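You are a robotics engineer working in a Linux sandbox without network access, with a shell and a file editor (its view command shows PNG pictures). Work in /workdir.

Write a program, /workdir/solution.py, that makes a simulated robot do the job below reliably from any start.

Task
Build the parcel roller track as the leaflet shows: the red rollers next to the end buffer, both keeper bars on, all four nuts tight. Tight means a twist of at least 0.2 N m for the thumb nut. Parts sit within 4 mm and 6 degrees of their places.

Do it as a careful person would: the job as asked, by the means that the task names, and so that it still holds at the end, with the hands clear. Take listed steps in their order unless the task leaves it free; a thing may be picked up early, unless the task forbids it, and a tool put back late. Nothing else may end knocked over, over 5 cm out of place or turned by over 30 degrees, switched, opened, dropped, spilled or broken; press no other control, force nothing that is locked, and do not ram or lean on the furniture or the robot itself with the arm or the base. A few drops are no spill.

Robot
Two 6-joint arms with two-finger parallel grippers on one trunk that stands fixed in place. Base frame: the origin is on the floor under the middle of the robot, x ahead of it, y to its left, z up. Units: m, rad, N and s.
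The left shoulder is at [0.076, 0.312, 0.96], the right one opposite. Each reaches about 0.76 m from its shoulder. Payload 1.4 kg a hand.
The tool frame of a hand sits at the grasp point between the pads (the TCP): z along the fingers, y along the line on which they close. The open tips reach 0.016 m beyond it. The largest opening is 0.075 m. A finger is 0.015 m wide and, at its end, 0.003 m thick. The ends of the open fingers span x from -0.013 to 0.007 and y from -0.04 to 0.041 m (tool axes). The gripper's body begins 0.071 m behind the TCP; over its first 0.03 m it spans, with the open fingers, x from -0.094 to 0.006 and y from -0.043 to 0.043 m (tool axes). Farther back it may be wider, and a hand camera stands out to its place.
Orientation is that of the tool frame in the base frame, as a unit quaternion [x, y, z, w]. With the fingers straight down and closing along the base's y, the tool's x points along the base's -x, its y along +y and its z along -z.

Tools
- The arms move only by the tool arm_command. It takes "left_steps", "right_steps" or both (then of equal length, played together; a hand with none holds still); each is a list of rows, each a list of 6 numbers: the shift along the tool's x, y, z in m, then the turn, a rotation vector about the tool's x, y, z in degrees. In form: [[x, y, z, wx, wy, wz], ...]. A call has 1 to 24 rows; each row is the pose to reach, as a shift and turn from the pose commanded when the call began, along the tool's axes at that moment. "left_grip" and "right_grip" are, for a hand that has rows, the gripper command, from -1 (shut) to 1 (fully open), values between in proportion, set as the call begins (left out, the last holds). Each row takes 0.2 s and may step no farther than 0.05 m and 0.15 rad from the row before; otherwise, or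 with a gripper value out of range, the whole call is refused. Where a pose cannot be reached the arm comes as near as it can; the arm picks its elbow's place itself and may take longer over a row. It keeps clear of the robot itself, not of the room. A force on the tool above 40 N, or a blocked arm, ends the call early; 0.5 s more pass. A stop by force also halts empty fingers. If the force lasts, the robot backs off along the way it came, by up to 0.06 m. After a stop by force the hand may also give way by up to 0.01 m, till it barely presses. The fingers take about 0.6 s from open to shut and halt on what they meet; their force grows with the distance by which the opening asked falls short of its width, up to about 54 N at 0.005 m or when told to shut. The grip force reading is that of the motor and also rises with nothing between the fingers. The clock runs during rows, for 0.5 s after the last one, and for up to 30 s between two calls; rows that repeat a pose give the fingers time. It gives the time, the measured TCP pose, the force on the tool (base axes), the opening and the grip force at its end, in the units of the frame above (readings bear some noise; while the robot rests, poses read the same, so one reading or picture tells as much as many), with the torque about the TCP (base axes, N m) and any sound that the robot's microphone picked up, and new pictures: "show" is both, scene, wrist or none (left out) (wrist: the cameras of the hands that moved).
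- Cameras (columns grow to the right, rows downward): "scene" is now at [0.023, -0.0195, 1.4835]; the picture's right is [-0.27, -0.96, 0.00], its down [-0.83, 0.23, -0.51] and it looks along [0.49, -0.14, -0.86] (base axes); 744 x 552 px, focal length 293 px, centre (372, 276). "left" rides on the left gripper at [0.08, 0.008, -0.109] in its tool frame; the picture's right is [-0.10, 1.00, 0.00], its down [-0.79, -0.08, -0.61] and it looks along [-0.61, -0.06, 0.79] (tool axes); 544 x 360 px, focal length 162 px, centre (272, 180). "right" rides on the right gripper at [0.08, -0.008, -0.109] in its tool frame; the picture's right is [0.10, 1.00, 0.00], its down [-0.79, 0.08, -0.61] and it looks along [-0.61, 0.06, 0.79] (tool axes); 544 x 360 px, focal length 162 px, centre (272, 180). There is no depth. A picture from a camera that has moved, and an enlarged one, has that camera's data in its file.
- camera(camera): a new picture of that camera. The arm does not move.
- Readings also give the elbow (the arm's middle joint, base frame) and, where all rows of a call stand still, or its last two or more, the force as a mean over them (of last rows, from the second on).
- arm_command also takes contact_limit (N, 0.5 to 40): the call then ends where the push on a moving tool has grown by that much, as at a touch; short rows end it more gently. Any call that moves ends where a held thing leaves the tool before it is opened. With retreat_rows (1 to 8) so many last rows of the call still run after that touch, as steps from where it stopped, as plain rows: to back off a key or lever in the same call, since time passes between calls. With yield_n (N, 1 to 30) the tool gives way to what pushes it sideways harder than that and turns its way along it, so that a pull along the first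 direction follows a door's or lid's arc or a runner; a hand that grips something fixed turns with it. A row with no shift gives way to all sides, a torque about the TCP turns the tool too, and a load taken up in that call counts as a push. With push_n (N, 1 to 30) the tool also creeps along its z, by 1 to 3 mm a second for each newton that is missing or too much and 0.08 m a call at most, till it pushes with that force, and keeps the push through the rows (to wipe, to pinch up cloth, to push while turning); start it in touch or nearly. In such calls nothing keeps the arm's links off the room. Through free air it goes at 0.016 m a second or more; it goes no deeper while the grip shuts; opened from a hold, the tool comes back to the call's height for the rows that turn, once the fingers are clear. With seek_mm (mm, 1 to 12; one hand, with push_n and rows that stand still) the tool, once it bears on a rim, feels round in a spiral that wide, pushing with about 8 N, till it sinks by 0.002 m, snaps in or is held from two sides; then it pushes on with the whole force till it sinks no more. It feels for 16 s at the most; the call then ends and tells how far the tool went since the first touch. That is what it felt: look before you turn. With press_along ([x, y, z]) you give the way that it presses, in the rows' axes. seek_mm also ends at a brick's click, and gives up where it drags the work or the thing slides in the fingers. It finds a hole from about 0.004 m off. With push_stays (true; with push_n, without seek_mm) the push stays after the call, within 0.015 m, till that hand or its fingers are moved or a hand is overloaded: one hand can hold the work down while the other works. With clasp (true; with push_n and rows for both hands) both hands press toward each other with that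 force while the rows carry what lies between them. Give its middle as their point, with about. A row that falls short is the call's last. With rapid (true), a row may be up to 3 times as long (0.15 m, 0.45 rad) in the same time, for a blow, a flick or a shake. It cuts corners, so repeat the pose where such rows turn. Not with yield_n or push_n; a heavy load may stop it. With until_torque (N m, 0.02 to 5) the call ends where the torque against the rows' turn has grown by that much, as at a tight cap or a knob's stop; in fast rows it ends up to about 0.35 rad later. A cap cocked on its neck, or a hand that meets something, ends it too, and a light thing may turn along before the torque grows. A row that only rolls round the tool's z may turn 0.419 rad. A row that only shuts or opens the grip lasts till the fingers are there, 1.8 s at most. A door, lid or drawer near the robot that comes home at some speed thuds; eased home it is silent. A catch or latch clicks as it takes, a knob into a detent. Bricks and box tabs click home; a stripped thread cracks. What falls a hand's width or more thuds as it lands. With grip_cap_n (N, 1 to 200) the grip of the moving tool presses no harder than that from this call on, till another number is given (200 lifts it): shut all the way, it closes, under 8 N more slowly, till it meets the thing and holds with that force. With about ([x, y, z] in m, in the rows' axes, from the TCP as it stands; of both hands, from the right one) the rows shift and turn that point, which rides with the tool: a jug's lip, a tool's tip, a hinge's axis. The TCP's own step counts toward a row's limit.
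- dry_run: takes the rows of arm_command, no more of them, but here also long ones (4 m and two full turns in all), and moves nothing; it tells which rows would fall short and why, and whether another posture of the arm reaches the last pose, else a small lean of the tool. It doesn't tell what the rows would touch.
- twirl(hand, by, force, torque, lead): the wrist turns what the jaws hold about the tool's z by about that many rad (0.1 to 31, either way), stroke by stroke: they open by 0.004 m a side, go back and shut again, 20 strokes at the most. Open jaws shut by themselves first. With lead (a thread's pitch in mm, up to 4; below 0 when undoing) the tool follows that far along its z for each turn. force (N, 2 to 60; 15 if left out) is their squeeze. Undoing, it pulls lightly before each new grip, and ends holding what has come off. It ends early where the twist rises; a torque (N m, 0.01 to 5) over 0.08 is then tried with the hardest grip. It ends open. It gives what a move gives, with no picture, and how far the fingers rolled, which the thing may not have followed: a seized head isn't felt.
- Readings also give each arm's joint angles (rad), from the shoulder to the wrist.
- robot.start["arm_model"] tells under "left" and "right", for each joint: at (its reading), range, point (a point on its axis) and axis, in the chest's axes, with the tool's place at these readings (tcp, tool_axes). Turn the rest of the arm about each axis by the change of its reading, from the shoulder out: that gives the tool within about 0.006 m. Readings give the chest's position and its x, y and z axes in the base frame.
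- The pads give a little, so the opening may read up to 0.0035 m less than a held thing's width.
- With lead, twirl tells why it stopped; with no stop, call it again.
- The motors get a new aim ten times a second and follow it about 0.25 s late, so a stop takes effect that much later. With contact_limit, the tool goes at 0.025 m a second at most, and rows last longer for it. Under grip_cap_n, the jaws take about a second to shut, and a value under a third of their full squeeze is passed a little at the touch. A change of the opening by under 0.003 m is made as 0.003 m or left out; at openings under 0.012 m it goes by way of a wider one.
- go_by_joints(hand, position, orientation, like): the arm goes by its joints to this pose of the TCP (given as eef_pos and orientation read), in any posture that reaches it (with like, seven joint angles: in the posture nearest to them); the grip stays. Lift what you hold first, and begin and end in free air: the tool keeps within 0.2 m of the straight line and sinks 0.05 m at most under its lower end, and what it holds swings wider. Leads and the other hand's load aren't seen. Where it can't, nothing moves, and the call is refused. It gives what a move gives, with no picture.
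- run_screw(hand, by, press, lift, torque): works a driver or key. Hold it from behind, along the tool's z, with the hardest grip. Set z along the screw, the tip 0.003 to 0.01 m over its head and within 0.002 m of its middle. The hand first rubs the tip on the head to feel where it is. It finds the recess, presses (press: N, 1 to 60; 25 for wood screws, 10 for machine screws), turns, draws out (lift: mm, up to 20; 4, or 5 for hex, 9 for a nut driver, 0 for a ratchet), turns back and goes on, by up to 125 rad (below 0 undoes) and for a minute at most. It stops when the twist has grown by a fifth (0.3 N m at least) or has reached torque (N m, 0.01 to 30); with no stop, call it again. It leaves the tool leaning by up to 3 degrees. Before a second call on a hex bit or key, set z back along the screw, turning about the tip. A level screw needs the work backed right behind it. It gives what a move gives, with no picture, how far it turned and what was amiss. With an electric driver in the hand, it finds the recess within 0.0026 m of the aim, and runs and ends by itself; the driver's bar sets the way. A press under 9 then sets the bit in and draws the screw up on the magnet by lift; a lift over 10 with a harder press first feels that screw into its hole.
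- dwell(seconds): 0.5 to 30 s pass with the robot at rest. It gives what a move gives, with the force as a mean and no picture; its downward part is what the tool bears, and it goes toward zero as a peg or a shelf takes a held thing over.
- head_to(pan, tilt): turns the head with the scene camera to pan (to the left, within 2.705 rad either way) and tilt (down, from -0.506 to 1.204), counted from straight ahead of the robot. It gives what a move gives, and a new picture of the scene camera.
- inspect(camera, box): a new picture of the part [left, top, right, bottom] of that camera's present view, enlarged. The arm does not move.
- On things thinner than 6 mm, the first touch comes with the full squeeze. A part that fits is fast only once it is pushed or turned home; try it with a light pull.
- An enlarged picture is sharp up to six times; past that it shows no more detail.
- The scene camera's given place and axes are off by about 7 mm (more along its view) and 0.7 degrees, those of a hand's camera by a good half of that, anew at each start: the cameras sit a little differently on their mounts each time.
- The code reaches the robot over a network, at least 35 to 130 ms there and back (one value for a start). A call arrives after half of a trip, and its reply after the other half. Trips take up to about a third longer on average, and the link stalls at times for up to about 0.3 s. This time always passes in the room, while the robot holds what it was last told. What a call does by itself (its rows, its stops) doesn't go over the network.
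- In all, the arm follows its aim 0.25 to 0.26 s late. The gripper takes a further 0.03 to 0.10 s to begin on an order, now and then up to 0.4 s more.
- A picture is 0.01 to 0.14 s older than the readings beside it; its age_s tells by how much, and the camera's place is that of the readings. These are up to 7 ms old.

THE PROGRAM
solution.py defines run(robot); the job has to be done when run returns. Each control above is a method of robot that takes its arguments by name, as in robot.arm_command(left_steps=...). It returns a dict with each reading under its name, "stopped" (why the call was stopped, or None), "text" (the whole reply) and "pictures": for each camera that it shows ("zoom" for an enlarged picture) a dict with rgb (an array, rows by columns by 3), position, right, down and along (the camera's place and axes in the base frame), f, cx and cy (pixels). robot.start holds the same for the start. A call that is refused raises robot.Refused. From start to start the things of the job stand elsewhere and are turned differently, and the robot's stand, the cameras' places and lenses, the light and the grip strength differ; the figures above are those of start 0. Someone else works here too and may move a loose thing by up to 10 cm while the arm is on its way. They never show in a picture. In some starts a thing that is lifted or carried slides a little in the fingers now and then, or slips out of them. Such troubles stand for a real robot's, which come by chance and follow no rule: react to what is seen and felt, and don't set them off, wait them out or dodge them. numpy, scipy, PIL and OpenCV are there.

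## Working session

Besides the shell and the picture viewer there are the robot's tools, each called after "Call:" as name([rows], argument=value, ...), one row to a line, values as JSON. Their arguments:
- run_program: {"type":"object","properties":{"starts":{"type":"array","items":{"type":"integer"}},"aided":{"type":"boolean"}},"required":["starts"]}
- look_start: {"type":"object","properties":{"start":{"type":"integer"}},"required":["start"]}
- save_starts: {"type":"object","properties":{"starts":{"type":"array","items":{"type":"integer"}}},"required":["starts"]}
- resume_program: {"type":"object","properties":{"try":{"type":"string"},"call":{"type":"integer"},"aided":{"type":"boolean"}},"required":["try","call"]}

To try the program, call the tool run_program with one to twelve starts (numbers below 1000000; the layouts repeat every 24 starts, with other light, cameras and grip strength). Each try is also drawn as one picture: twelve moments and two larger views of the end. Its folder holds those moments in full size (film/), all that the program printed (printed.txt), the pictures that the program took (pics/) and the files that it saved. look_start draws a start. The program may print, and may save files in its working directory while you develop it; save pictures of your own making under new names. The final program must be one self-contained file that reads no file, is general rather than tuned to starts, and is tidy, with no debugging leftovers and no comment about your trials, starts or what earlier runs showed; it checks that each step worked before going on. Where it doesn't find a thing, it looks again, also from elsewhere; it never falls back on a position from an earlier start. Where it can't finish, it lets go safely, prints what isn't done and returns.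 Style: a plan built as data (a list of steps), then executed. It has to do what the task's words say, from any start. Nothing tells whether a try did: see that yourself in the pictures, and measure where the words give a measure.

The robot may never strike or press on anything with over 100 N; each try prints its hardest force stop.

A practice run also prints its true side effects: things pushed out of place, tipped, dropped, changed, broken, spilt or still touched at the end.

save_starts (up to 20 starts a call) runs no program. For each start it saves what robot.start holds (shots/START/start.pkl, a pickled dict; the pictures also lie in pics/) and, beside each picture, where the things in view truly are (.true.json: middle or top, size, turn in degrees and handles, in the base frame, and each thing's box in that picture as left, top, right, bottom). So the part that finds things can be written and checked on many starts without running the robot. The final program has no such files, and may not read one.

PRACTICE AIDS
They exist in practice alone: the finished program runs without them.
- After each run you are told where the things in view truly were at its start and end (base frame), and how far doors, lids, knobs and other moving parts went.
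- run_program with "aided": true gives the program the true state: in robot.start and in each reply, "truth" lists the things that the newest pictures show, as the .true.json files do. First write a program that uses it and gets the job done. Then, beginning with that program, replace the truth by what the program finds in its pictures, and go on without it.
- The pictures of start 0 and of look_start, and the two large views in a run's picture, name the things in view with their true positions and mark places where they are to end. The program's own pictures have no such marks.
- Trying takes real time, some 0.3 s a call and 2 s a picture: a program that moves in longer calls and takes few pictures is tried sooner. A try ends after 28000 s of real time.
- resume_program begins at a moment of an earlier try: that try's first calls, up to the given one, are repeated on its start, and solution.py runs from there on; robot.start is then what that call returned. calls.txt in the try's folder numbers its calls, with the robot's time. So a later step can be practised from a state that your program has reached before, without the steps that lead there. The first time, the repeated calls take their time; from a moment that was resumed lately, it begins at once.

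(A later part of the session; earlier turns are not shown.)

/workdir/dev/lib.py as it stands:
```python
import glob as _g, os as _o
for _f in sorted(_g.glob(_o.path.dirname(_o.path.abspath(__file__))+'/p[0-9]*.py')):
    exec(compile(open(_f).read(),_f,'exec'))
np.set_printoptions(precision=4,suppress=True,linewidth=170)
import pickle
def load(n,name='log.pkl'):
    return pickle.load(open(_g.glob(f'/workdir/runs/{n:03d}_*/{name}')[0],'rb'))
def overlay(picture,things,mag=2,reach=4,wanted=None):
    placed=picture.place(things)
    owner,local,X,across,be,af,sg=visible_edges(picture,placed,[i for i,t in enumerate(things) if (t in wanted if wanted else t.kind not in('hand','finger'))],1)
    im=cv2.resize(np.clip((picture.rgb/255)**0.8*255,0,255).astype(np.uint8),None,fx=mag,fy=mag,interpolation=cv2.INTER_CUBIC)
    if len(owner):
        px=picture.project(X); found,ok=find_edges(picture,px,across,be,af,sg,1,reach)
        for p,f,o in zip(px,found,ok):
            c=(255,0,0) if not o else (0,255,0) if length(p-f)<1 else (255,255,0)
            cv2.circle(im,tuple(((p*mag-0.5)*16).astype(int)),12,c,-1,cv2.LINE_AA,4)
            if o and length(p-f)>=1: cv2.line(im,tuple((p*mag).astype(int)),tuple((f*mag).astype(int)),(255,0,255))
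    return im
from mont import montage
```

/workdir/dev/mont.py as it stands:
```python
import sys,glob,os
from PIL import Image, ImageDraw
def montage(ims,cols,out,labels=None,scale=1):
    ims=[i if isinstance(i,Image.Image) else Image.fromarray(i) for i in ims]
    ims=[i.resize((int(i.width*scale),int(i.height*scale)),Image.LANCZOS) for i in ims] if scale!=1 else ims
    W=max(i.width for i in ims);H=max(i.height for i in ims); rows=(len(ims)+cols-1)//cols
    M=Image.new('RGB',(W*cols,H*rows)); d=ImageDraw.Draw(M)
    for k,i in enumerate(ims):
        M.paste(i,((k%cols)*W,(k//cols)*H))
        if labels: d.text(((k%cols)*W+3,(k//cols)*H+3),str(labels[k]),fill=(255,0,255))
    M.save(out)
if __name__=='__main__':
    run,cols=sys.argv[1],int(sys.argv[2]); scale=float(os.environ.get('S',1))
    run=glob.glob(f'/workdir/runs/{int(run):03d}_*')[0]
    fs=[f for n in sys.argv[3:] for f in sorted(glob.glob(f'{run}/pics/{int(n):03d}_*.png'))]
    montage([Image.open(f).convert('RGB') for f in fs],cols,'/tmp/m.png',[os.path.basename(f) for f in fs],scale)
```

Call:
run_program(starts=[0,1,2,3,4,5,6,7,8,9,10,11], aided=true)

```text
start 0: the program ran to its end; ended at 3 s after 3 calls; force stops 0; side effects: none; picture: runs/007_start0/film.png
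truly, at the start (base frame, m): steel roller middle [0.572, 0.327, 0.765], turned -100.0 degrees; steel roller middle [0.564, 0.283, 0.765], turned -100.0 degrees; steel roller middle [0.549, 0.194, 0.765], turned -100.0 degrees; steel roller middle [0.611, -0.401, 0.765], turned -77.0 degrees; steel roller middle [0.632, -0.489, 0.765], turned -77.0 degrees; steel roller middle [0.642, -0.533, 0.765], turned -77.0 degrees; brake roller middle [0.556, 0.239, 0.765], turned -100.0 degrees; brake roller middle [0.622, -0.445, 0.765], turned -77.0 degrees; keeper bar middle [0.353, -0.084, 0.748], turned -93.0 degrees; keeper bar middle [0.412, -0.099, 0.748], turned -94.0 degrees; end buffer middle [0.677, -0.297, 0.765], turned -171.0 degrees; thumb nut middle [0.389, 0.169, 0.749], turned -17.0 degrees; thumb nut middle [0.402, 0.253, 0.749], turned -78.0 degrees; thumb nut middle [0.447, -0.409, 0.749], turned -70.0 degrees; thumb nut middle [0.382, -0.408, 0.749], turned -25.0 degrees; pen tray middle [0.02, 0.686, 0.854], turned -44.0 degrees
truly, at the end (base frame, m): steel roller middle [0.572, 0.327, 0.765], turned -100.0 degrees; steel roller middle [0.564, 0.283, 0.765], turned -100.0 degrees; steel roller middle [0.549, 0.194, 0.765], turned -100.0 degrees; steel roller middle [0.611, -0.401, 0.765], turned -77.0 degrees; steel roller middle [0.632, -0.489, 0.765], turned -77.0 degrees; steel roller middle [0.642, -0.533, 0.765], turned -77.0 degrees; brake roller middle [0.556, 0.239, 0.765], turned -100.0 degrees; brake roller middle [0.622, -0.445, 0.765], turned -77.0 degrees; keeper bar middle [0.353, -0.084, 0.748], turned -93.0 degrees; keeper bar middle [0.412, -0.099, 0.748], turned -94.0 degrees; end buffer middle [0.677, -0.297, 0.765], turned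 -171.0 degrees; thumb nut middle [0.389, 0.169, 0.749], turned -17.0 degrees; thumb nut middle [0.402, 0.253, 0.749], turned -78.0 degrees; thumb nut middle [0.447, -0.409, 0.749], turned -70.0 degrees; thumb nut middle [0.382, -0.408, 0.749], turned -25.0 degrees; pen tray middle [0.02, 0.686, 0.854], turned -44.0 degrees
dict_keys(['stopped', 'text', 'time', 'left_eef_pos', 'left_orientation', 'left_force', 'left_torque', 'left_opening', 'left_finger_force', 'left_joint angles', 'left_elbow', 'right_eef_pos', 'right_orientation', 'right_force', 'right_torque', 'right_opening', 'right_finger_force', 'right_joint angles', 'right_elbow', 'chest position', 'chest axes', 'head pan, tilt', 'truth', 'pictures']) dict_keys(['position', 'right', 'down', 'along', 'f', 'cx', 'cy', 'age_s', 'rgb'])

start 1: the program ran to its end; ended at 3 s after 3 calls; force stops 0; side effects: none; picture: runs/007_start1/film.png
truly, at the start (base frame, m): steel roller middle [0.593, 0.346, 0.765], turned -117.0 degrees; steel roller middle [0.573, 0.306, 0.765], turned -117.0 degrees; steel roller middle [0.531, 0.227, 0.765], turned -117.0 degrees; steel roller middle [0.548, -0.374, 0.765], turned -107.0 degrees; steel roller middle [0.523, -0.461, 0.765], turned -107.0 degrees; steel roller middle [0.51, -0.504, 0.765], turned -107.0 degrees; brake roller middle [0.552, 0.267, 0.765], turned -117.0 degrees; brake roller middle [0.536, -0.418, 0.765], turned -107.0 degrees; keeper bar middle [0.354, -0.056, 0.748], turned -94.0 degrees; keeper bar middle [0.413, -0.003, 0.748], turned -93.0 degrees; end buffer middle [0.688, -0.217, 0.765], turned 158.0 degrees; thumb nut middle [0.346, 0.2, 0.749], turned 107.0 degrees; thumb nut middle [0.401, 0.269, 0.749], turned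 10.0 degrees; thumb nut middle [0.367, -0.292, 0.749], turned -52.0 degrees; thumb nut middle [0.365, -0.364, 0.749], turned -110.0 degrees; roller rest middle [0.529, -0.438, 0.754], turned -107.0 degrees
truly, at the end (base frame, m): steel roller middle [0.593, 0.346, 0.765], turned -117.0 degrees; steel roller middle [0.573, 0.306, 0.765], turned -117.0 degrees; steel roller middle [0.531, 0.227, 0.765], turned -117.0 degrees; steel roller middle [0.548, -0.374, 0.765], turned -107.0 degrees; steel roller middle [0.523, -0.461, 0.765], turned -107.0 degrees; steel roller middle [0.51, -0.504, 0.765], turned -107.0 degrees; brake roller middle [0.552, 0.267, 0.765], turned -117.0 degrees; brake roller middle [0.536, -0.418, 0.765], turned -107.0 degrees; keeper bar middle [0.354, -0.056, 0.748], turned -94.0 degrees; keeper bar middle [0.413, -0.003, 0.748], turned -93.0 degrees; end buffer middle [0.688, -0.217, 0.765], turned 158.0 degrees; thumb nut middle [0.346, 0.2, 0.749], turned 107.0 degrees; thumb nut middle [0.401, 0.269, 0.749], turned 10.0 degrees; thumb nut middle [0.367, -0.292, 0.749], turned -52.0 degrees; thumb nut middle [0.365, -0.364, 0.749], turned -110.0 degrees; roller rest middle [0.529, -0.438, 0.754], turned -107.0 degrees
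dict_keys(['stopped', 'text', 'time', 'left_eef_pos', 'left_orientation', 'left_force', 'left_torque', 'left_opening', 'left_finger_force', 'left_joint angles', 'left_elbow', 'right_eef_pos', 'right_orientation', 'right_force', 'right_torque', 'right_opening', 'right_finger_force', 'right_joint angles', 'right_elbow', 'chest position', 'chest axes', 'head pan, tilt', 'truth', 'pictures']) dict_keys(['position', 'right', 'down', 'along', 'f', 'cx', 'cy', 'age_s', 'rgb'])

start 2: the program ran to its end; ended at 4 s after 3 calls; force stops 0; side effects: none; picture: runs/007_start2/film.png
truly, at the start (base frame, m): steel roller middle [0.58, 0.366, 0.765], turned -120.0 degrees; steel roller middle [0.558, 0.327, 0.765], turned -120.0 degrees; steel roller middle [0.513, 0.249, 0.765], turned -120.0 degrees; steel roller middle [0.467, -0.366, 0.765], turned -60.0 degrees; steel roller middle [0.512, -0.444, 0.765], turned -60.0 degrees; steel roller middle [0.534, -0.483, 0.765], turned -60.0 degrees; brake roller middle [0.535, 0.288, 0.765], turned -120.0 degrees; brake roller middle [0.49, -0.405, 0.765], turned -60.0 degrees; keeper bar middle [0.367, -0.047, 0.748], turned -89.0 degrees; keeper bar middle [0.417, -0.056, 0.748], turned -91.0 degrees; end buffer middle [0.674, -0.075, 0.765], turned -170.0 degrees; thumb nut middle [0.363, 0.191, 0.749], turned 156.0 degrees; thumb nut middle [0.362, 0.27, 0.749], turned 88.0 degrees; thumb nut middle [0.348, -0.295, 0.749], turned 71.0 degrees; thumb nut middle [0.35, -0.393, 0.749], turned -159.0 degrees; track frame middle [0.535, -0.062, 0.777], turned -90.0 degrees
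truly, at the end (base frame, m): steel roller middle [0.58, 0.366, 0.765], turned -120.0 degrees; steel roller middle [0.558, 0.327, 0.765], turned -120.0 degrees; steel roller middle [0.513, 0.249, 0.765], turned -120.0 degrees; steel roller middle [0.467, -0.366, 0.765], turned -60.0 degrees; steel roller middle [0.512, -0.444, 0.765], turned -60.0 degrees; steel roller middle [0.534, -0.483, 0.765], turned -60.0 degrees; brake roller middle [0.535, 0.288, 0.765], turned -120.0 degrees; brake roller middle [0.49, -0.405, 0.765], turned -60.0 degrees; keeper bar middle [0.367, -0.047, 0.748], turned -89.0 degrees; keeper bar middle [0.417, -0.056, 0.748], turned -91.0 degrees; end buffer middle [0.674, -0.075, 0.765], turned -170.0 degrees; thumb nut middle [0.363, 0.191, 0.749], turned 156.0 degrees; thumb nut middle [0.362, 0.27, 0.749], turned 88.0 degrees; thumb nut middle [0.348, -0.295, 0.749], turned 71.0 degrees; thumb nut middle [0.35, -0.393, 0.749], turned -159.0 degrees; roller rest middle [0.5, -0.424, 0.754], turned -60.0 degrees
dict_keys(['stopped', 'text', 'time', 'left_eef_pos', 'left_orientation', 'left_force', 'left_torque', 'left_opening', 'left_finger_force', 'left_joint angles', 'left_elbow', 'right_eef_pos', 'right_orientation', 'right_force', 'right_torque', 'right_opening', 'right_finger_force', 'right_joint angles', 'right_elbow', 'chest position', 'chest axes', 'head pan, tilt', 'truth', 'pictures']) dict_keys(['position', 'right', 'down', 'along', 'f', 'cx', 'cy', 'age_s', 'rgb'])

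start 3: the program ran to its end; ended at 3 s after 3 calls; force stops 0; side effects: none; picture: runs/007_start3/film.png
truly, at the start (base frame, m): steel roller middle [0.555, 0.28, 0.765], turned -86.0 degrees; steel roller middle [0.558, 0.235, 0.765], turned -86.0 degrees; steel roller middle [0.564, 0.145, 0.765], turned -86.0 degrees; steel roller middle [0.541, -0.417, 0.765], turned -84.0 degrees; steel roller middle [0.551, -0.506, 0.765], turned -84.0 degrees; steel roller middle [0.556, -0.551, 0.765], turned -84.0 degrees; brake roller middle [0.561, 0.19, 0.765], turned -86.0 degrees; brake roller middle [0.546, -0.461, 0.765], turned -84.0 degrees; keeper bar middle [0.355, -0.109, 0.748], turned -92.0 degrees; keeper bar middle [0.411, -0.085, 0.748], turned -87.0 degrees; end buffer middle [0.684, -0.266, 0.765], turned -42.0 degrees; thumb nut middle [0.353, 0.148, 0.749], turned -34.0 degrees; thumb nut middle [0.411, 0.238, 0.749], turned -30.0 degrees; thumb nut middle [0.383, -0.358, 0.749], turned -167.0 degrees; thumb nut middle [0.338, -0.452, 0.749], turned -140.0 degrees; roller rest middle [0.548, -0.483, 0.754], turned -84.0 degrees
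truly, at the end (base frame, m): steel roller middle [0.555, 0.28, 0.765], turned -86.0 degrees; steel roller middle [0.558, 0.235, 0.765], turned -86.0 degrees; steel roller middle [0.564, 0.145, 0.765], turned -86.0 degrees; steel roller middle [0.541, -0.417, 0.765], turned -84.0 degrees; steel roller middle [0.551, -0.506, 0.765], turned -84.0 degrees; steel roller middle [0.556, -0.551, 0.765], turned -84.0 degrees; brake roller middle [0.561, 0.19, 0.765], turned -86.0 degrees; brake roller middle [0.546, -0.461, 0.765], turned -84.0 degrees; keeper bar middle [0.355, -0.109, 0.748], turned -92.0 degrees; keeper bar middle [0.411, -0.085, 0.748], turned -87.0 degrees; end buffer middle [0.684, -0.266, 0.765], turned -42.0 degrees; thumb nut middle [0.353, 0.148, 0.749], turned -34.0 degrees; thumb nut middle [0.411, 0.238, 0.749], turned -30.0 degrees; thumb nut middle [0.383, -0.358, 0.749], turned -167.0 degrees; thumb nut middle [0.338, -0.452, 0.749], turned -140.0 degrees; roller rest middle [0.548, -0.483, 0.754], turned -84.0 degrees
dict_keys(['stopped', 'text', 'time', 'left_eef_pos', 'left_orientation', 'left_force', 'left_torque', 'left_opening', 'left_finger_force', 'left_joint angles', 'left_elbow', 'right_eef_pos', 'right_orientation', 'right_force', 'right_torque', 'right_opening', 'right_finger_force', 'right_joint angles', 'right_elbow', 'chest position', 'chest axes', 'head pan, tilt', 'truth', 'pictures']) dict_keys(['position', 'right', 'down', 'along', 'f', 'cx', 'cy', 'age_s', 'rgb'])

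start 4: the program ran to its end; ended at 4 s after 3 calls; force stops 0; side effects: none; picture: runs/007_start4/film.png
truly, at the start (base frame, m): steel roller middle [0.643, 0.319, 0.765], turned -93.0 degrees; steel roller middle [0.641, 0.274, 0.765], turned -93.0 degrees; steel roller middle [0.637, 0.184, 0.765], turned -93.0 degrees; steel roller middle [0.538, -0.397, 0.765], turned -96.0 degrees; steel roller middle [0.529, -0.486, 0.765], turned -96.0 degrees; steel roller middle [0.524, -0.531, 0.765], turned -96.0 degrees; brake roller middle [0.639, 0.229, 0.765], turned -93.0 degrees; brake roller middle [0.533, -0.442, 0.765], turned -96.0 degrees; keeper bar middle [0.367, -0.095, 0.748], turned -88.0 degrees; keeper bar middle [0.42, -0.109, 0.748], turned -90.0 degrees; end buffer middle [0.654, -0.372, 0.765], turned -175.0 degrees; thumb nut middle [0.446, 0.14, 0.749], turned 135.0 degrees; thumb nut middle [0.438, 0.247, 0.749], turned -96.0 degrees; thumb nut middle [0.376, -0.339, 0.749], turned -1.0 degrees; thumb nut middle [0.395, -0.449, 0.749], turned -5.0 degrees; roller rest middle [0.531, -0.463, 0.754], turned -96.0 degrees
truly, at the end (base frame, m): steel roller middle [0.643, 0.319, 0.765], turned -93.0 degrees; steel roller middle [0.641, 0.274, 0.765], turned -93.0 degrees; steel roller middle [0.637, 0.184, 0.765], turned -93.0 degrees; steel roller middle [0.538, -0.397, 0.765], turned -96.0 degrees; steel roller middle [0.529, -0.486, 0.765], turned -96.0 degrees; steel roller middle [0.524, -0.531, 0.765], turned -96.0 degrees; brake roller middle [0.639, 0.229, 0.765], turned -93.0 degrees; brake roller middle [0.533, -0.442, 0.765], turned -96.0 degrees; keeper bar middle [0.367, -0.095, 0.748], turned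 -88.0 degrees; keeper bar middle [0.42, -0.109, 0.748], turned -90.0 degrees; end buffer middle [0.654, -0.372, 0.765], turned -175.0 degrees; thumb nut middle [0.446, 0.14, 0.749], turned 135.0 degrees; thumb nut middle [0.438, 0.247, 0.749], turned -96.0 degrees; thumb nut middle [0.376, -0.339, 0.749], turned -1.0 degrees; thumb nut middle [0.395, -0.449, 0.749], turned -5.0 degrees; pen tray middle [0.02, 0.686, 0.854], turned -44.0 degrees
dict_keys(['stopped', 'text', 'time', 'left_eef_pos', 'left_orientation', 'left_force', 'left_torque', 'left_opening', 'left_finger_force', 'left_joint angles', 'left_elbow', 'right_eef_pos', 'right_orientation', 'right_force', 'right_torque', 'right_opening', 'right_finger_force', 'right_joint angles', 'right_elbow', 'chest position', 'chest axes', 'head pan, tilt', 'truth', 'pictures']) dict_keys(['position', 'right', 'down', 'along', 'f', 'cx', 'cy', 'age_s', 'rgb'])

start 5: the program ran to its end; ended at 3 s after 3 calls; force stops 0; side effects: none; picture: runs/007_start5/film.png
truly, at the start (base frame, m): steel roller middle [0.515, 0.314, 0.765], turned -66.0 degrees; steel roller middle [0.533, 0.273, 0.765], turned -66.0 degrees; steel roller middle [0.569, 0.191, 0.765], turned -66.0 degrees; steel roller middle [0.523, -0.393, 0.765], turned -95.0 degrees; steel roller middle [0.515, -0.483, 0.765], turned -95.0 degrees; steel roller middle [0.511, -0.528, 0.765], turned -95.0 degrees; brake roller middle [0.551, 0.232, 0.765], turned -66.0 degrees; brake roller middle [0.519, -0.438, 0.765], turned -95.0 degrees; keeper bar middle [0.343, -0.112, 0.748], turned -92.0 degrees; keeper bar middle [0.401, -0.102, 0.748], turned -89.0 degrees; end buffer middle [0.648, -0.228, 0.765], turned -2.0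 degrees; thumb nut middle [0.353, 0.12, 0.749], turned 102.0 degrees; thumb nut middle [0.354, 0.187, 0.749], turned -147.0 degrees; thumb nut middle [0.364, -0.354, 0.749], turned 54.0 degrees; thumb nut middle [0.356, -0.407, 0.749], turned 1.0 degrees; roller rest middle [0.542, 0.252, 0.754], turned -66.0 degrees
truly, at the end (base frame, m): steel roller middle [0.515, 0.314, 0.765], turned -66.0 degrees; steel roller middle [0.533, 0.273, 0.765], turned -66.0 degrees; steel roller middle [0.569, 0.191, 0.765], turned -66.0 degrees; steel roller middle [0.523, -0.393, 0.765], turned -95.0 degrees; steel roller middle [0.515, -0.483, 0.765], turned -95.0 degrees; steel roller middle [0.511, -0.528, 0.765], turned -95.0 degrees; brake roller middle [0.551, 0.232, 0.765], turned -66.0 degrees; brake roller middle [0.519, -0.438, 0.765], turned -95.0 degrees; keeper bar middle [0.343, -0.112, 0.748], turned -92.0 degrees; keeper bar middle [0.401, -0.102, 0.748], turned -89.0 degrees; end buffer middle [0.648, -0.228, 0.765], turned -2.0 degrees; thumb nut middle [0.353, 0.12, 0.749], turned 102.0 degrees; thumb nut middle [0.354, 0.187, 0.749], turned -147.0 degrees; thumb nut middle [0.364, -0.354, 0.749], turned 54.0 degrees; thumb nut middle [0.356, -0.407, 0.749], turned 1.0 degrees; roller rest middle [0.517, -0.46, 0.754], turned -95.0 degrees
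dict_keys(['stopped', 'text', 'time', 'left_eef_pos', 'left_orientation', 'left_force', 'left_torque', 'left_opening', 'left_finger_force', 'left_joint angles', 'left_elbow', 'right_eef_pos', 'right_orientation', 'right_force', 'right_torque', 'right_opening', 'right_finger_force', 'right_joint angles', 'right_elbow', 'chest position', 'chest axes', 'head pan, tilt', 'truth', 'pictures']) dict_keys(['position', 'right', 'down', 'along', 'f', 'cx', 'cy', 'age_s', 'rgb'])

start 6: the program ran to its end; ended at 4 s after 3 calls; force stops 0; side effects: none; picture: runs/007_start6/film.png
truly, at the start (base frame, m): steel roller middle [0.6, 0.372, 0.765], turned -109.0 degrees; steel roller middle [0.585, 0.33, 0.765], turned -109.0 degrees; steel roller middle [0.556, 0.245, 0.765], turned -109.0 degrees; steel roller middle [0.572, -0.344, 0.765], turned -88.0 degrees; steel roller middle [0.575, -0.433, 0.765], turned -88.0 degrees; steel roller middle [0.577, -0.478, 0.765], turned -88.0 degrees; brake roller middle [0.571, 0.287, 0.765], turned -109.0 degrees; brake roller middle [0.573, -0.389, 0.765], turned -88.0 degrees; keeper bar middle [0.356, -0.062, 0.748], turned -95.0 degrees; keeper bar middle [0.412, -0.058, 0.748], turned -88.0 degrees; end buffer middle [0.703, -0.146, 0.765], turned -6.0 degrees; thumb nut middle [0.442, 0.208, 0.749], turned -86.0 degrees; thumb nut middle [0.37, 0.277, 0.749], turned -139.0 degrees; thumb nut middle [0.424, -0.315, 0.749], turned 51.0 degrees; thumb nut middle [0.339, -0.298, 0.749], turned -133.0 degrees; roller rest middle [0.574, -0.41, 0.754], turned -88.0 degrees
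truly, at the end (base frame, m): steel roller middle [0.6, 0.372, 0.765], turned -109.0 degrees; steel roller middle [0.585, 0.33, 0.765], turned -109.0 degrees; steel roller middle [0.556, 0.245, 0.765], turned -109.0 degrees; steel roller middle [0.572, -0.344, 0.765], turned -88.0 degrees; steel roller middle [0.575, -0.433, 0.765], turned -88.0 degrees; steel roller middle [0.577, -0.478, 0.765], turned -88.0 degrees; brake roller middle [0.571, 0.287, 0.765], turned -109.0 degrees; brake roller middle [0.573, -0.389, 0.765], turned -88.0 degrees; keeper bar middle [0.356, -0.062, 0.748], turned -95.0 degrees; keeper bar middle [0.412, -0.058, 0.748], turned -88.0 degrees; end buffer middle [0.703, -0.146, 0.765], turned -6.0 degrees; thumb nut middle [0.442, 0.208, 0.749], turned -86.0 degrees; thumb nut middle [0.37, 0.277, 0.749], turned -139.0 degrees; thumb nut middle [0.424, -0.315, 0.749], turned 51.0 degrees; thumb nut middle [0.339, -0.298, 0.749], turned -133.0 degrees; roller rest middle [0.574, -0.41, 0.754], turned -88.0 degrees
dict_keys(['stopped', 'text', 'time', 'left_eef_pos', 'left_orientation', 'left_force', 'left_torque', 'left_opening', 'left_finger_force', 'left_joint angles', 'left_elbow', 'right_eef_pos', 'right_orientation', 'right_force', 'right_torque', 'right_opening', 'right_finger_force', 'right_joint angles', 'right_elbow', 'chest position', 'chest axes', 'head pan, tilt', 'truth', 'pictures']) dict_keys(['position', 'right', 'down', 'along', 'f', 'cx', 'cy', 'age_s', 'rgb'])

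start 7: the program ran to its end; ended at 3 s after 3 calls; force stops 0; side effects: none; picture: runs/007_start7/film.png
truly, at the start (base frame, m): steel roller middle [0.608, 0.296, 0.765], turned -123.0 degrees; steel roller middle [0.583, 0.259, 0.765], turned -123.0 degrees; steel roller middle [0.534, 0.183, 0.765], turned -123.0 degrees; steel roller middle [0.581, -0.426, 0.765], turned -111.0 degrees; steel roller middle [0.549, -0.511, 0.765], turned -111.0 degrees; steel roller middle [0.533, -0.553, 0.765], turned -111.0 degrees; brake roller middle [0.559, 0.221, 0.765], turned -123.0 degrees; brake roller middle [0.565, -0.469, 0.765], turned -111.0 degrees; keeper bar middle [0.354, -0.064, 0.748], turned -91.0 degrees; keeper bar middle [0.405, -0.089, 0.748], turned -91.0 degrees; end buffer middle [0.714, -0.31, 0.765], turned 175.0 degrees; thumb nut middle [0.413, 0.148, 0.749], turned -28.0 degrees; thumb nut middle [0.4, 0.208, 0.749], turned 19.0 degrees; thumb nut middle [0.413, -0.336, 0.749], turned -46.0 degrees; thumb nut middle [0.356, -0.404, 0.749], turned 15.0 degrees; pen tray middle [0.02, 0.686, 0.854], turned -44.0 degrees
truly, at the end (base frame, m): steel roller middle [0.608, 0.296, 0.765], turned -123.0 degrees; steel roller middle [0.583, 0.259, 0.765], turned -123.0 degrees; steel roller middle [0.534, 0.183, 0.765], turned -123.0 degrees; steel roller middle [0.581, -0.426, 0.765], turned -111.0 degrees; steel roller middle [0.549, -0.511, 0.765], turned -111.0 degrees; steel roller middle [0.533, -0.553, 0.765], turned -111.0 degrees; brake roller middle [0.559, 0.221, 0.765], turned -123.0 degrees; brake roller middle [0.565, -0.469, 0.765], turned -111.0 degrees; keeper bar middle [0.354, -0.064, 0.748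], turned -91.0 degrees; keeper bar middle [0.405, -0.089, 0.748], turned -91.0 degrees; end buffer middle [0.714, -0.31, 0.765], turned 175.0 degrees; thumb nut middle [0.413, 0.148, 0.749], turned -28.0 degrees; thumb nut middle [0.4, 0.208, 0.749], turned 19.0 degrees; thumb nut middle [0.413, -0.336, 0.749], turned -46.0 degrees; thumb nut middle [0.356, -0.404, 0.749], turned 15.0 degrees; pen tray middle [0.02, 0.686, 0.854], turned -44.0 degrees
dict_keys(['stopped', 'text', 'time', 'left_eef_pos', 'left_orientation', 'left_force', 'left_torque', 'left_opening', 'left_finger_force', 'left_joint angles', 'left_elbow', 'right_eef_pos', 'right_orientation', 'right_force', 'right_torque', 'right_opening', 'right_finger_force', 'right_joint angles', 'right_elbow', 'chest position', 'chest axes', 'head pan, tilt', 'truth', 'pictures']) dict_keys(['position', 'right', 'down', 'along', 'f', 'cx', 'cy', 'age_s', 'rgb'])

start 8: the program ran to its end; ended at 4 s after 3 calls; force stops 0; side effects: none; picture: runs/007_start8/film.png
truly, at the start (base frame, m): steel roller middle [0.519, 0.231, 0.765], turned -81.0 degrees; steel roller middle [0.526, 0.187, 0.765], turned -81.0 degrees; steel roller middle [0.54, 0.098, 0.765], turned -81.0 degrees; steel roller middle [0.557, -0.435, 0.765], turned -95.0 degrees; steel roller middle [0.549, -0.524, 0.765], turned -95.0 degrees; steel roller middle [0.545, -0.569, 0.765], turned -95.0 degrees; brake roller middle [0.533, 0.142, 0.765], turned -81.0 degrees; brake roller middle [0.553, -0.48, 0.765], turned -95.0 degrees; keeper bar middle [0.346, -0.087, 0.748], turned -90.0 degrees; keeper bar middle [0.39, -0.172, 0.748], turned -93.0 degrees; end buffer middle [0.659, -0.325, 0.765], turned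 14.0 degrees; thumb nut middle [0.401, 0.102, 0.749], turned 115.0 degrees; thumb nut middle [0.362, 0.19, 0.749], turned -5.0 degrees; thumb nut middle [0.371, -0.417, 0.749], turned 22.0 degrees; thumb nut middle [0.376, -0.519, 0.749], turned 37.0 degrees; roller rest middle [0.53, 0.164, 0.754], turned -81.0 degrees
truly, at the end (base frame, m): steel roller middle [0.519, 0.231, 0.765], turned -81.0 degrees; steel roller middle [0.526, 0.187, 0.765], turned -81.0 degrees; steel roller middle [0.54, 0.098, 0.765], turned -81.0 degrees; steel roller middle [0.557, -0.435, 0.765], turned -95.0 degrees; steel roller middle [0.549, -0.524, 0.765], turned -95.0 degrees; steel roller middle [0.545, -0.569, 0.765], turned -95.0 degrees; brake roller middle [0.533, 0.142, 0.765], turned -81.0 degrees; brake roller middle [0.553, -0.48, 0.765], turned -95.0 degrees; keeper bar middle [0.346, -0.087, 0.748], turned -90.0 degrees; keeper bar middle [0.39, -0.172, 0.748], turned -93.0 degrees; end buffer middle [0.659, -0.325, 0.765], turned 14.0 degrees; thumb nut middle [0.401, 0.102, 0.749], turned 115.0 degrees; thumb nut middle [0.362, 0.19, 0.749], turned -5.0 degrees; thumb nut middle [0.371, -0.417, 0.749], turned 22.0 degrees; thumb nut middle [0.376, -0.519, 0.749], turned 37.0 degrees; pen tray middle [0.02, 0.636, 0.854], turned -44.0 degrees
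dict_keys(['stopped', 'text', 'time', 'left_eef_pos', 'left_orientation', 'left_force', 'left_torque', 'left_opening', 'left_finger_force', 'left_joint angles', 'left_elbow', 'right_eef_pos', 'right_orientation', 'right_force', 'right_torque', 'right_opening', 'right_finger_force', 'right_joint angles', 'right_elbow', 'chest position', 'chest axes', 'head pan, tilt', 'truth', 'pictures']) dict_keys(['position', 'right', 'down', 'along', 'f', 'cx', 'cy', 'age_s', 'rgb'])

start 9: the program ran to its end; ended at 3 s after 3 calls; force stops 0; side effects: none; picture: runs/007_start9/film.png
truly, at the start (base frame, m): steel roller middle [0.559, 0.232, 0.765], turned -64.0 degrees; steel roller middle [0.579, 0.191, 0.765], turned -64.0 degrees; steel roller middle [0.618, 0.11, 0.765], turned -64.0 degrees; steel roller middle [0.557, -0.475, 0.765], turned -82.0 degrees; steel roller middle [0.571, -0.564, 0.765], turned -82.0 degrees; steel roller middle [0.577, -0.608, 0.765], turned -82.0 degrees; brake roller middle [0.598, 0.151, 0.765], turned -64.0 degrees; brake roller middle [0.564, -0.519, 0.765], turned -82.0 degrees; keeper bar middle [0.351, -0.214, 0.748], turned -87.0 degrees; keeper bar middle [0.407, -0.196, 0.748], turned -92.0 degrees; end buffer middle [0.683, -0.304, 0.765], turned 177.0 degrees; thumb nut middle [0.443, 0.057, 0.749], turned 124.0 degrees; thumb nut middle [0.353, 0.118, 0.749], turned 38.0 degrees; thumb nut middle [0.413, -0.436, 0.749], turned -163.0 degrees; thumb nut middle [0.421, -0.553, 0.749], turned -8.0 degrees; pen tray middle [0.02, 0.586, 0.854], turned -44.0 degrees
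truly, at the end (base frame, m): steel roller middle [0.559, 0.232, 0.765], turned -64.0 degrees; steel roller middle [0.579, 0.191, 0.765], turned -64.0 degrees; steel roller middle [0.618, 0.11, 0.765], turned -64.0 degrees; steel roller middle [0.557, -0.475, 0.765], turned -82.0 degrees; steel roller middle [0.571, -0.564, 0.765], turned -82.0 degrees; steel roller middle [0.577, -0.608, 0.765], turned -82.0 degrees; brake roller middle [0.598, 0.151, 0.765], turned -64.0 degrees; brake roller middle [0.564, -0.519, 0.765], turned -82.0 degrees; keeper bar middle [0.351, -0.214, 0.748], turned -87.0 degrees; keeper bar middle [0.407, -0.196, 0.748], turned -92.0 degrees; end buffer middle [0.683, -0.304, 0.765], turned 177.0 degrees; thumb nut middle [0.443, 0.057, 0.749], turned 124.0 degrees; thumb nut middle [0.353, 0.118, 0.749], turned 38.0 degrees; thumb nut middle [0.413, -0.436, 0.749], turned -163.0 degrees; thumb nut middle [0.421, -0.553, 0.749], turned -8.0 degrees; pen tray middle [0.02, 0.586, 0.854], turned -44.0 degrees
dict_keys(['stopped', 'text', 'time', 'left_eef_pos', 'left_orientation', 'left_force', 'left_torque', 'left_opening', 'left_finger_force', 'left_joint angles', 'left_elbow', 'right_eef_pos', 'right_orientation', 'right_force', 'right_torque', 'right_opening', 'right_finger_force', 'right_joint angles', 'right_elbow', 'chest position', 'chest axes', 'head pan, tilt', 'truth', 'pictures']) dict_keys(['position', 'right', 'down', 'along', 'f', 'cx', 'cy', 'age_s', 'rgb'])

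start 10: the program ran to its end; ended at 3 s after 3 calls; force stops 0; side effects: none; picture: runs/007_start10/film.png
truly, at the start (base frame, m): steel roller middle [0.542, 0.386, 0.765], turned -94.0 degrees; steel roller middle [0.538, 0.342, 0.765], turned -94.0 degrees; steel roller middle [0.532, 0.252, 0.765], turned -94.0 degrees; steel roller middle [0.624, -0.323, 0.765], turned -104.0 degrees; steel roller middle [0.602, -0.41, 0.765], turned -104.0 degrees; steel roller middle [0.591, -0.454, 0.765], turned -104.0 degrees; brake roller middle [0.535, 0.297, 0.765], turned -94.0 degrees; brake roller middle [0.613, -0.367, 0.765], turned -104.0 degrees; keeper bar middle [0.357, 0.029, 0.748], turned -91.0 degrees; keeper bar middle [0.416, -0.013, 0.748], turned -88.0 degrees; end buffer middle [0.692, -0.178, 0.765], turned -146.0 degrees; thumb nut middle [0.343, 0.269, 0.749], turned -44.0 degrees; thumb nut middle [0.415, 0.307, 0.749], turned 15.0 degrees; thumb nut middle [0.369, -0.265, 0.749], turned -112.0 degrees; thumb nut middle [0.433, -0.259, 0.749], turned 9.0 degrees; roller rest middle [0.608, -0.388, 0.754], turned -104.0 degrees
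truly, at the end (base frame, m): steel roller middle [0.542, 0.386, 0.765], turned -94.0 degrees; steel roller middle [0.538, 0.342, 0.765], turned -94.0 degrees; steel roller middle [0.532, 0.252, 0.765], turned -94.0 degrees; steel roller middle [0.624, -0.323, 0.765], turned -104.0 degrees; steel roller middle [0.602, -0.41, 0.765], turned -104.0 degrees; steel roller middle [0.591, -0.454, 0.765], turned -104.0 degrees; brake roller middle [0.535, 0.297, 0.765], turned -94.0 degrees; brake roller middle [0.613, -0.367, 0.765], turned -104.0 degrees; keeper bar middle [0.357, 0.029, 0.748], turned -91.0 degrees; keeper bar middle [0.416, -0.013, 0.748], turned -88.0 degrees; end buffer middle [0.692, -0.178, 0.765], turned -146.0 degrees; thumb nut middle [0.343, 0.269, 0.749], turned -44.0 degrees; thumb nut middle [0.415, 0.307, 0.749], turned 15.0 degrees; thumb nut middle [0.369, -0.265, 0.749], turned -112.0 degrees; thumb nut middle [0.433, -0.259, 0.749], turned 9.0 degrees; roller rest middle [0.537, 0.318, 0.754], turned -94.0 degrees
dict_keys(['stopped', 'text', 'time', 'left_eef_pos', 'left_orientation', 'left_force', 'left_torque', 'left_opening', 'left_finger_force', 'left_joint angles', 'left_elbow', 'right_eef_pos', 'right_orientation', 'right_force', 'right_torque', 'right_opening', 'right_finger_force', 'right_joint angles', 'right_elbow', 'chest position', 'chest axes', 'head pan, tilt', 'truth', 'pictures']) dict_keys(['position', 'right', 'down', 'along', 'f', 'cx', 'cy', 'age_s', 'rgb'])

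start 11: the program ran to its end; ended at 3 s after 3 calls; force stops 0; side effects: none; picture: runs/007_start11/film.png
truly, at the start (base frame, m): steel roller middle [0.626, 0.383, 0.765], turned -119.0 degrees; steel roller middle [0.605, 0.344, 0.765], turned -119.0 degrees; steel roller middle [0.561, 0.265, 0.765], turned -119.0 degrees; steel roller middle [0.562, -0.368, 0.765], turned -105.0 degrees; steel roller middle [0.539, -0.455, 0.765], turned -105.0 degrees; steel roller middle [0.527, -0.498, 0.765], turned -105.0 degrees; brake roller middle [0.583, 0.304, 0.765], turned -119.0 degrees; brake roller middle [0.55, -0.411, 0.765], turned -105.0 degrees; keeper bar middle [0.393, -0.043, 0.748], turned -90.0 degrees; keeper bar middle [0.462, -0.044, 0.748], turned -87.0 degrees; end buffer middle [0.745, -0.22, 0.765], turned -162.0 degrees; thumb nut middle [0.439, 0.237, 0.749], turned -13.0 degrees; thumb nut middle [0.388, 0.259, 0.749], turned 73.0 degrees; thumb nut middle [0.423, -0.281, 0.749], turned -46.0 degrees; thumb nut middle [0.36, -0.29, 0.749], turned -167.0 degrees; roller rest middle [0.545, -0.432, 0.754], turned -105.0 degrees
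truly, at the end (base frame, m): steel roller middle [0.626, 0.383, 0.765], turned -119.0 degrees; steel roller middle [0.605, 0.344, 0.765], turned -119.0 degrees; steel roller middle [0.561, 0.265, 0.765], turned -119.0 degrees; steel roller middle [0.562, -0.368, 0.765], turned -105.0 degrees; steel roller middle [0.539, -0.455, 0.765], turned -105.0 degrees; steel roller middle [0.527, -0.498, 0.765], turned -105.0 degrees; brake roller middle [0.583, 0.304, 0.765], turned -119.0 degrees; brake roller middle [0.55, -0.411, 0.765], turned -105.0 degrees; keeper bar middle [0.393, -0.043, 0.748], turned -90.0 degrees; keeper bar middle [0.462, -0.044, 0.748], turned -87.0 degrees; end buffer middle [0.745, -0.22, 0.765], turned -162.0 degrees; thumb nut middle [0.439, 0.237, 0.749], turned -13.0 degrees; thumb nut middle [0.388, 0.259, 0.749], turned 73.0 degrees; thumb nut middle [0.423, -0.281, 0.749], turned -46.0 degrees; thumb nut middle [0.36, -0.29, 0.749], turned -167.0 degrees; roller rest middle [0.545, -0.432, 0.754], turned -105.0 degrees
dict_keys(['stopped', 'text', 'time', 'left_eef_pos', 'left_orientation', 'left_force', 'left_torque', 'left_opening', 'left_finger_force', 'left_joint angles', 'left_elbow', 'right_eef_pos', 'right_orientation', 'right_force', 'right_torque', 'right_opening', 'right_finger_force', 'right_joint angles', 'right_elbow', 'chest position', 'chest axes', 'head pan, tilt', 'truth', 'pictures']) dict_keys(['position', 'right', 'down', 'along', 'f', 'cx', 'cy', 'age_s', 'rgb'])
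```

```bash
cd /workdir/dev; cat >> lib.py <<'E'
def loads(n,s): return pickle.load(open(f'/workdir/runs/{n:03d}_start{s}/log.pkl','rb'))
E
python3 - <<'E'
import sys; sys.path.insert(0,'/workdir/dev')
from lib import *
montage([loads(7,s)['log'][2]['reply']['pictures']['zoom']['rgb'][...,:3] for s in (2,7,9,11)],2,'/tmp/m.png')
E
```

```text
(no output)
```

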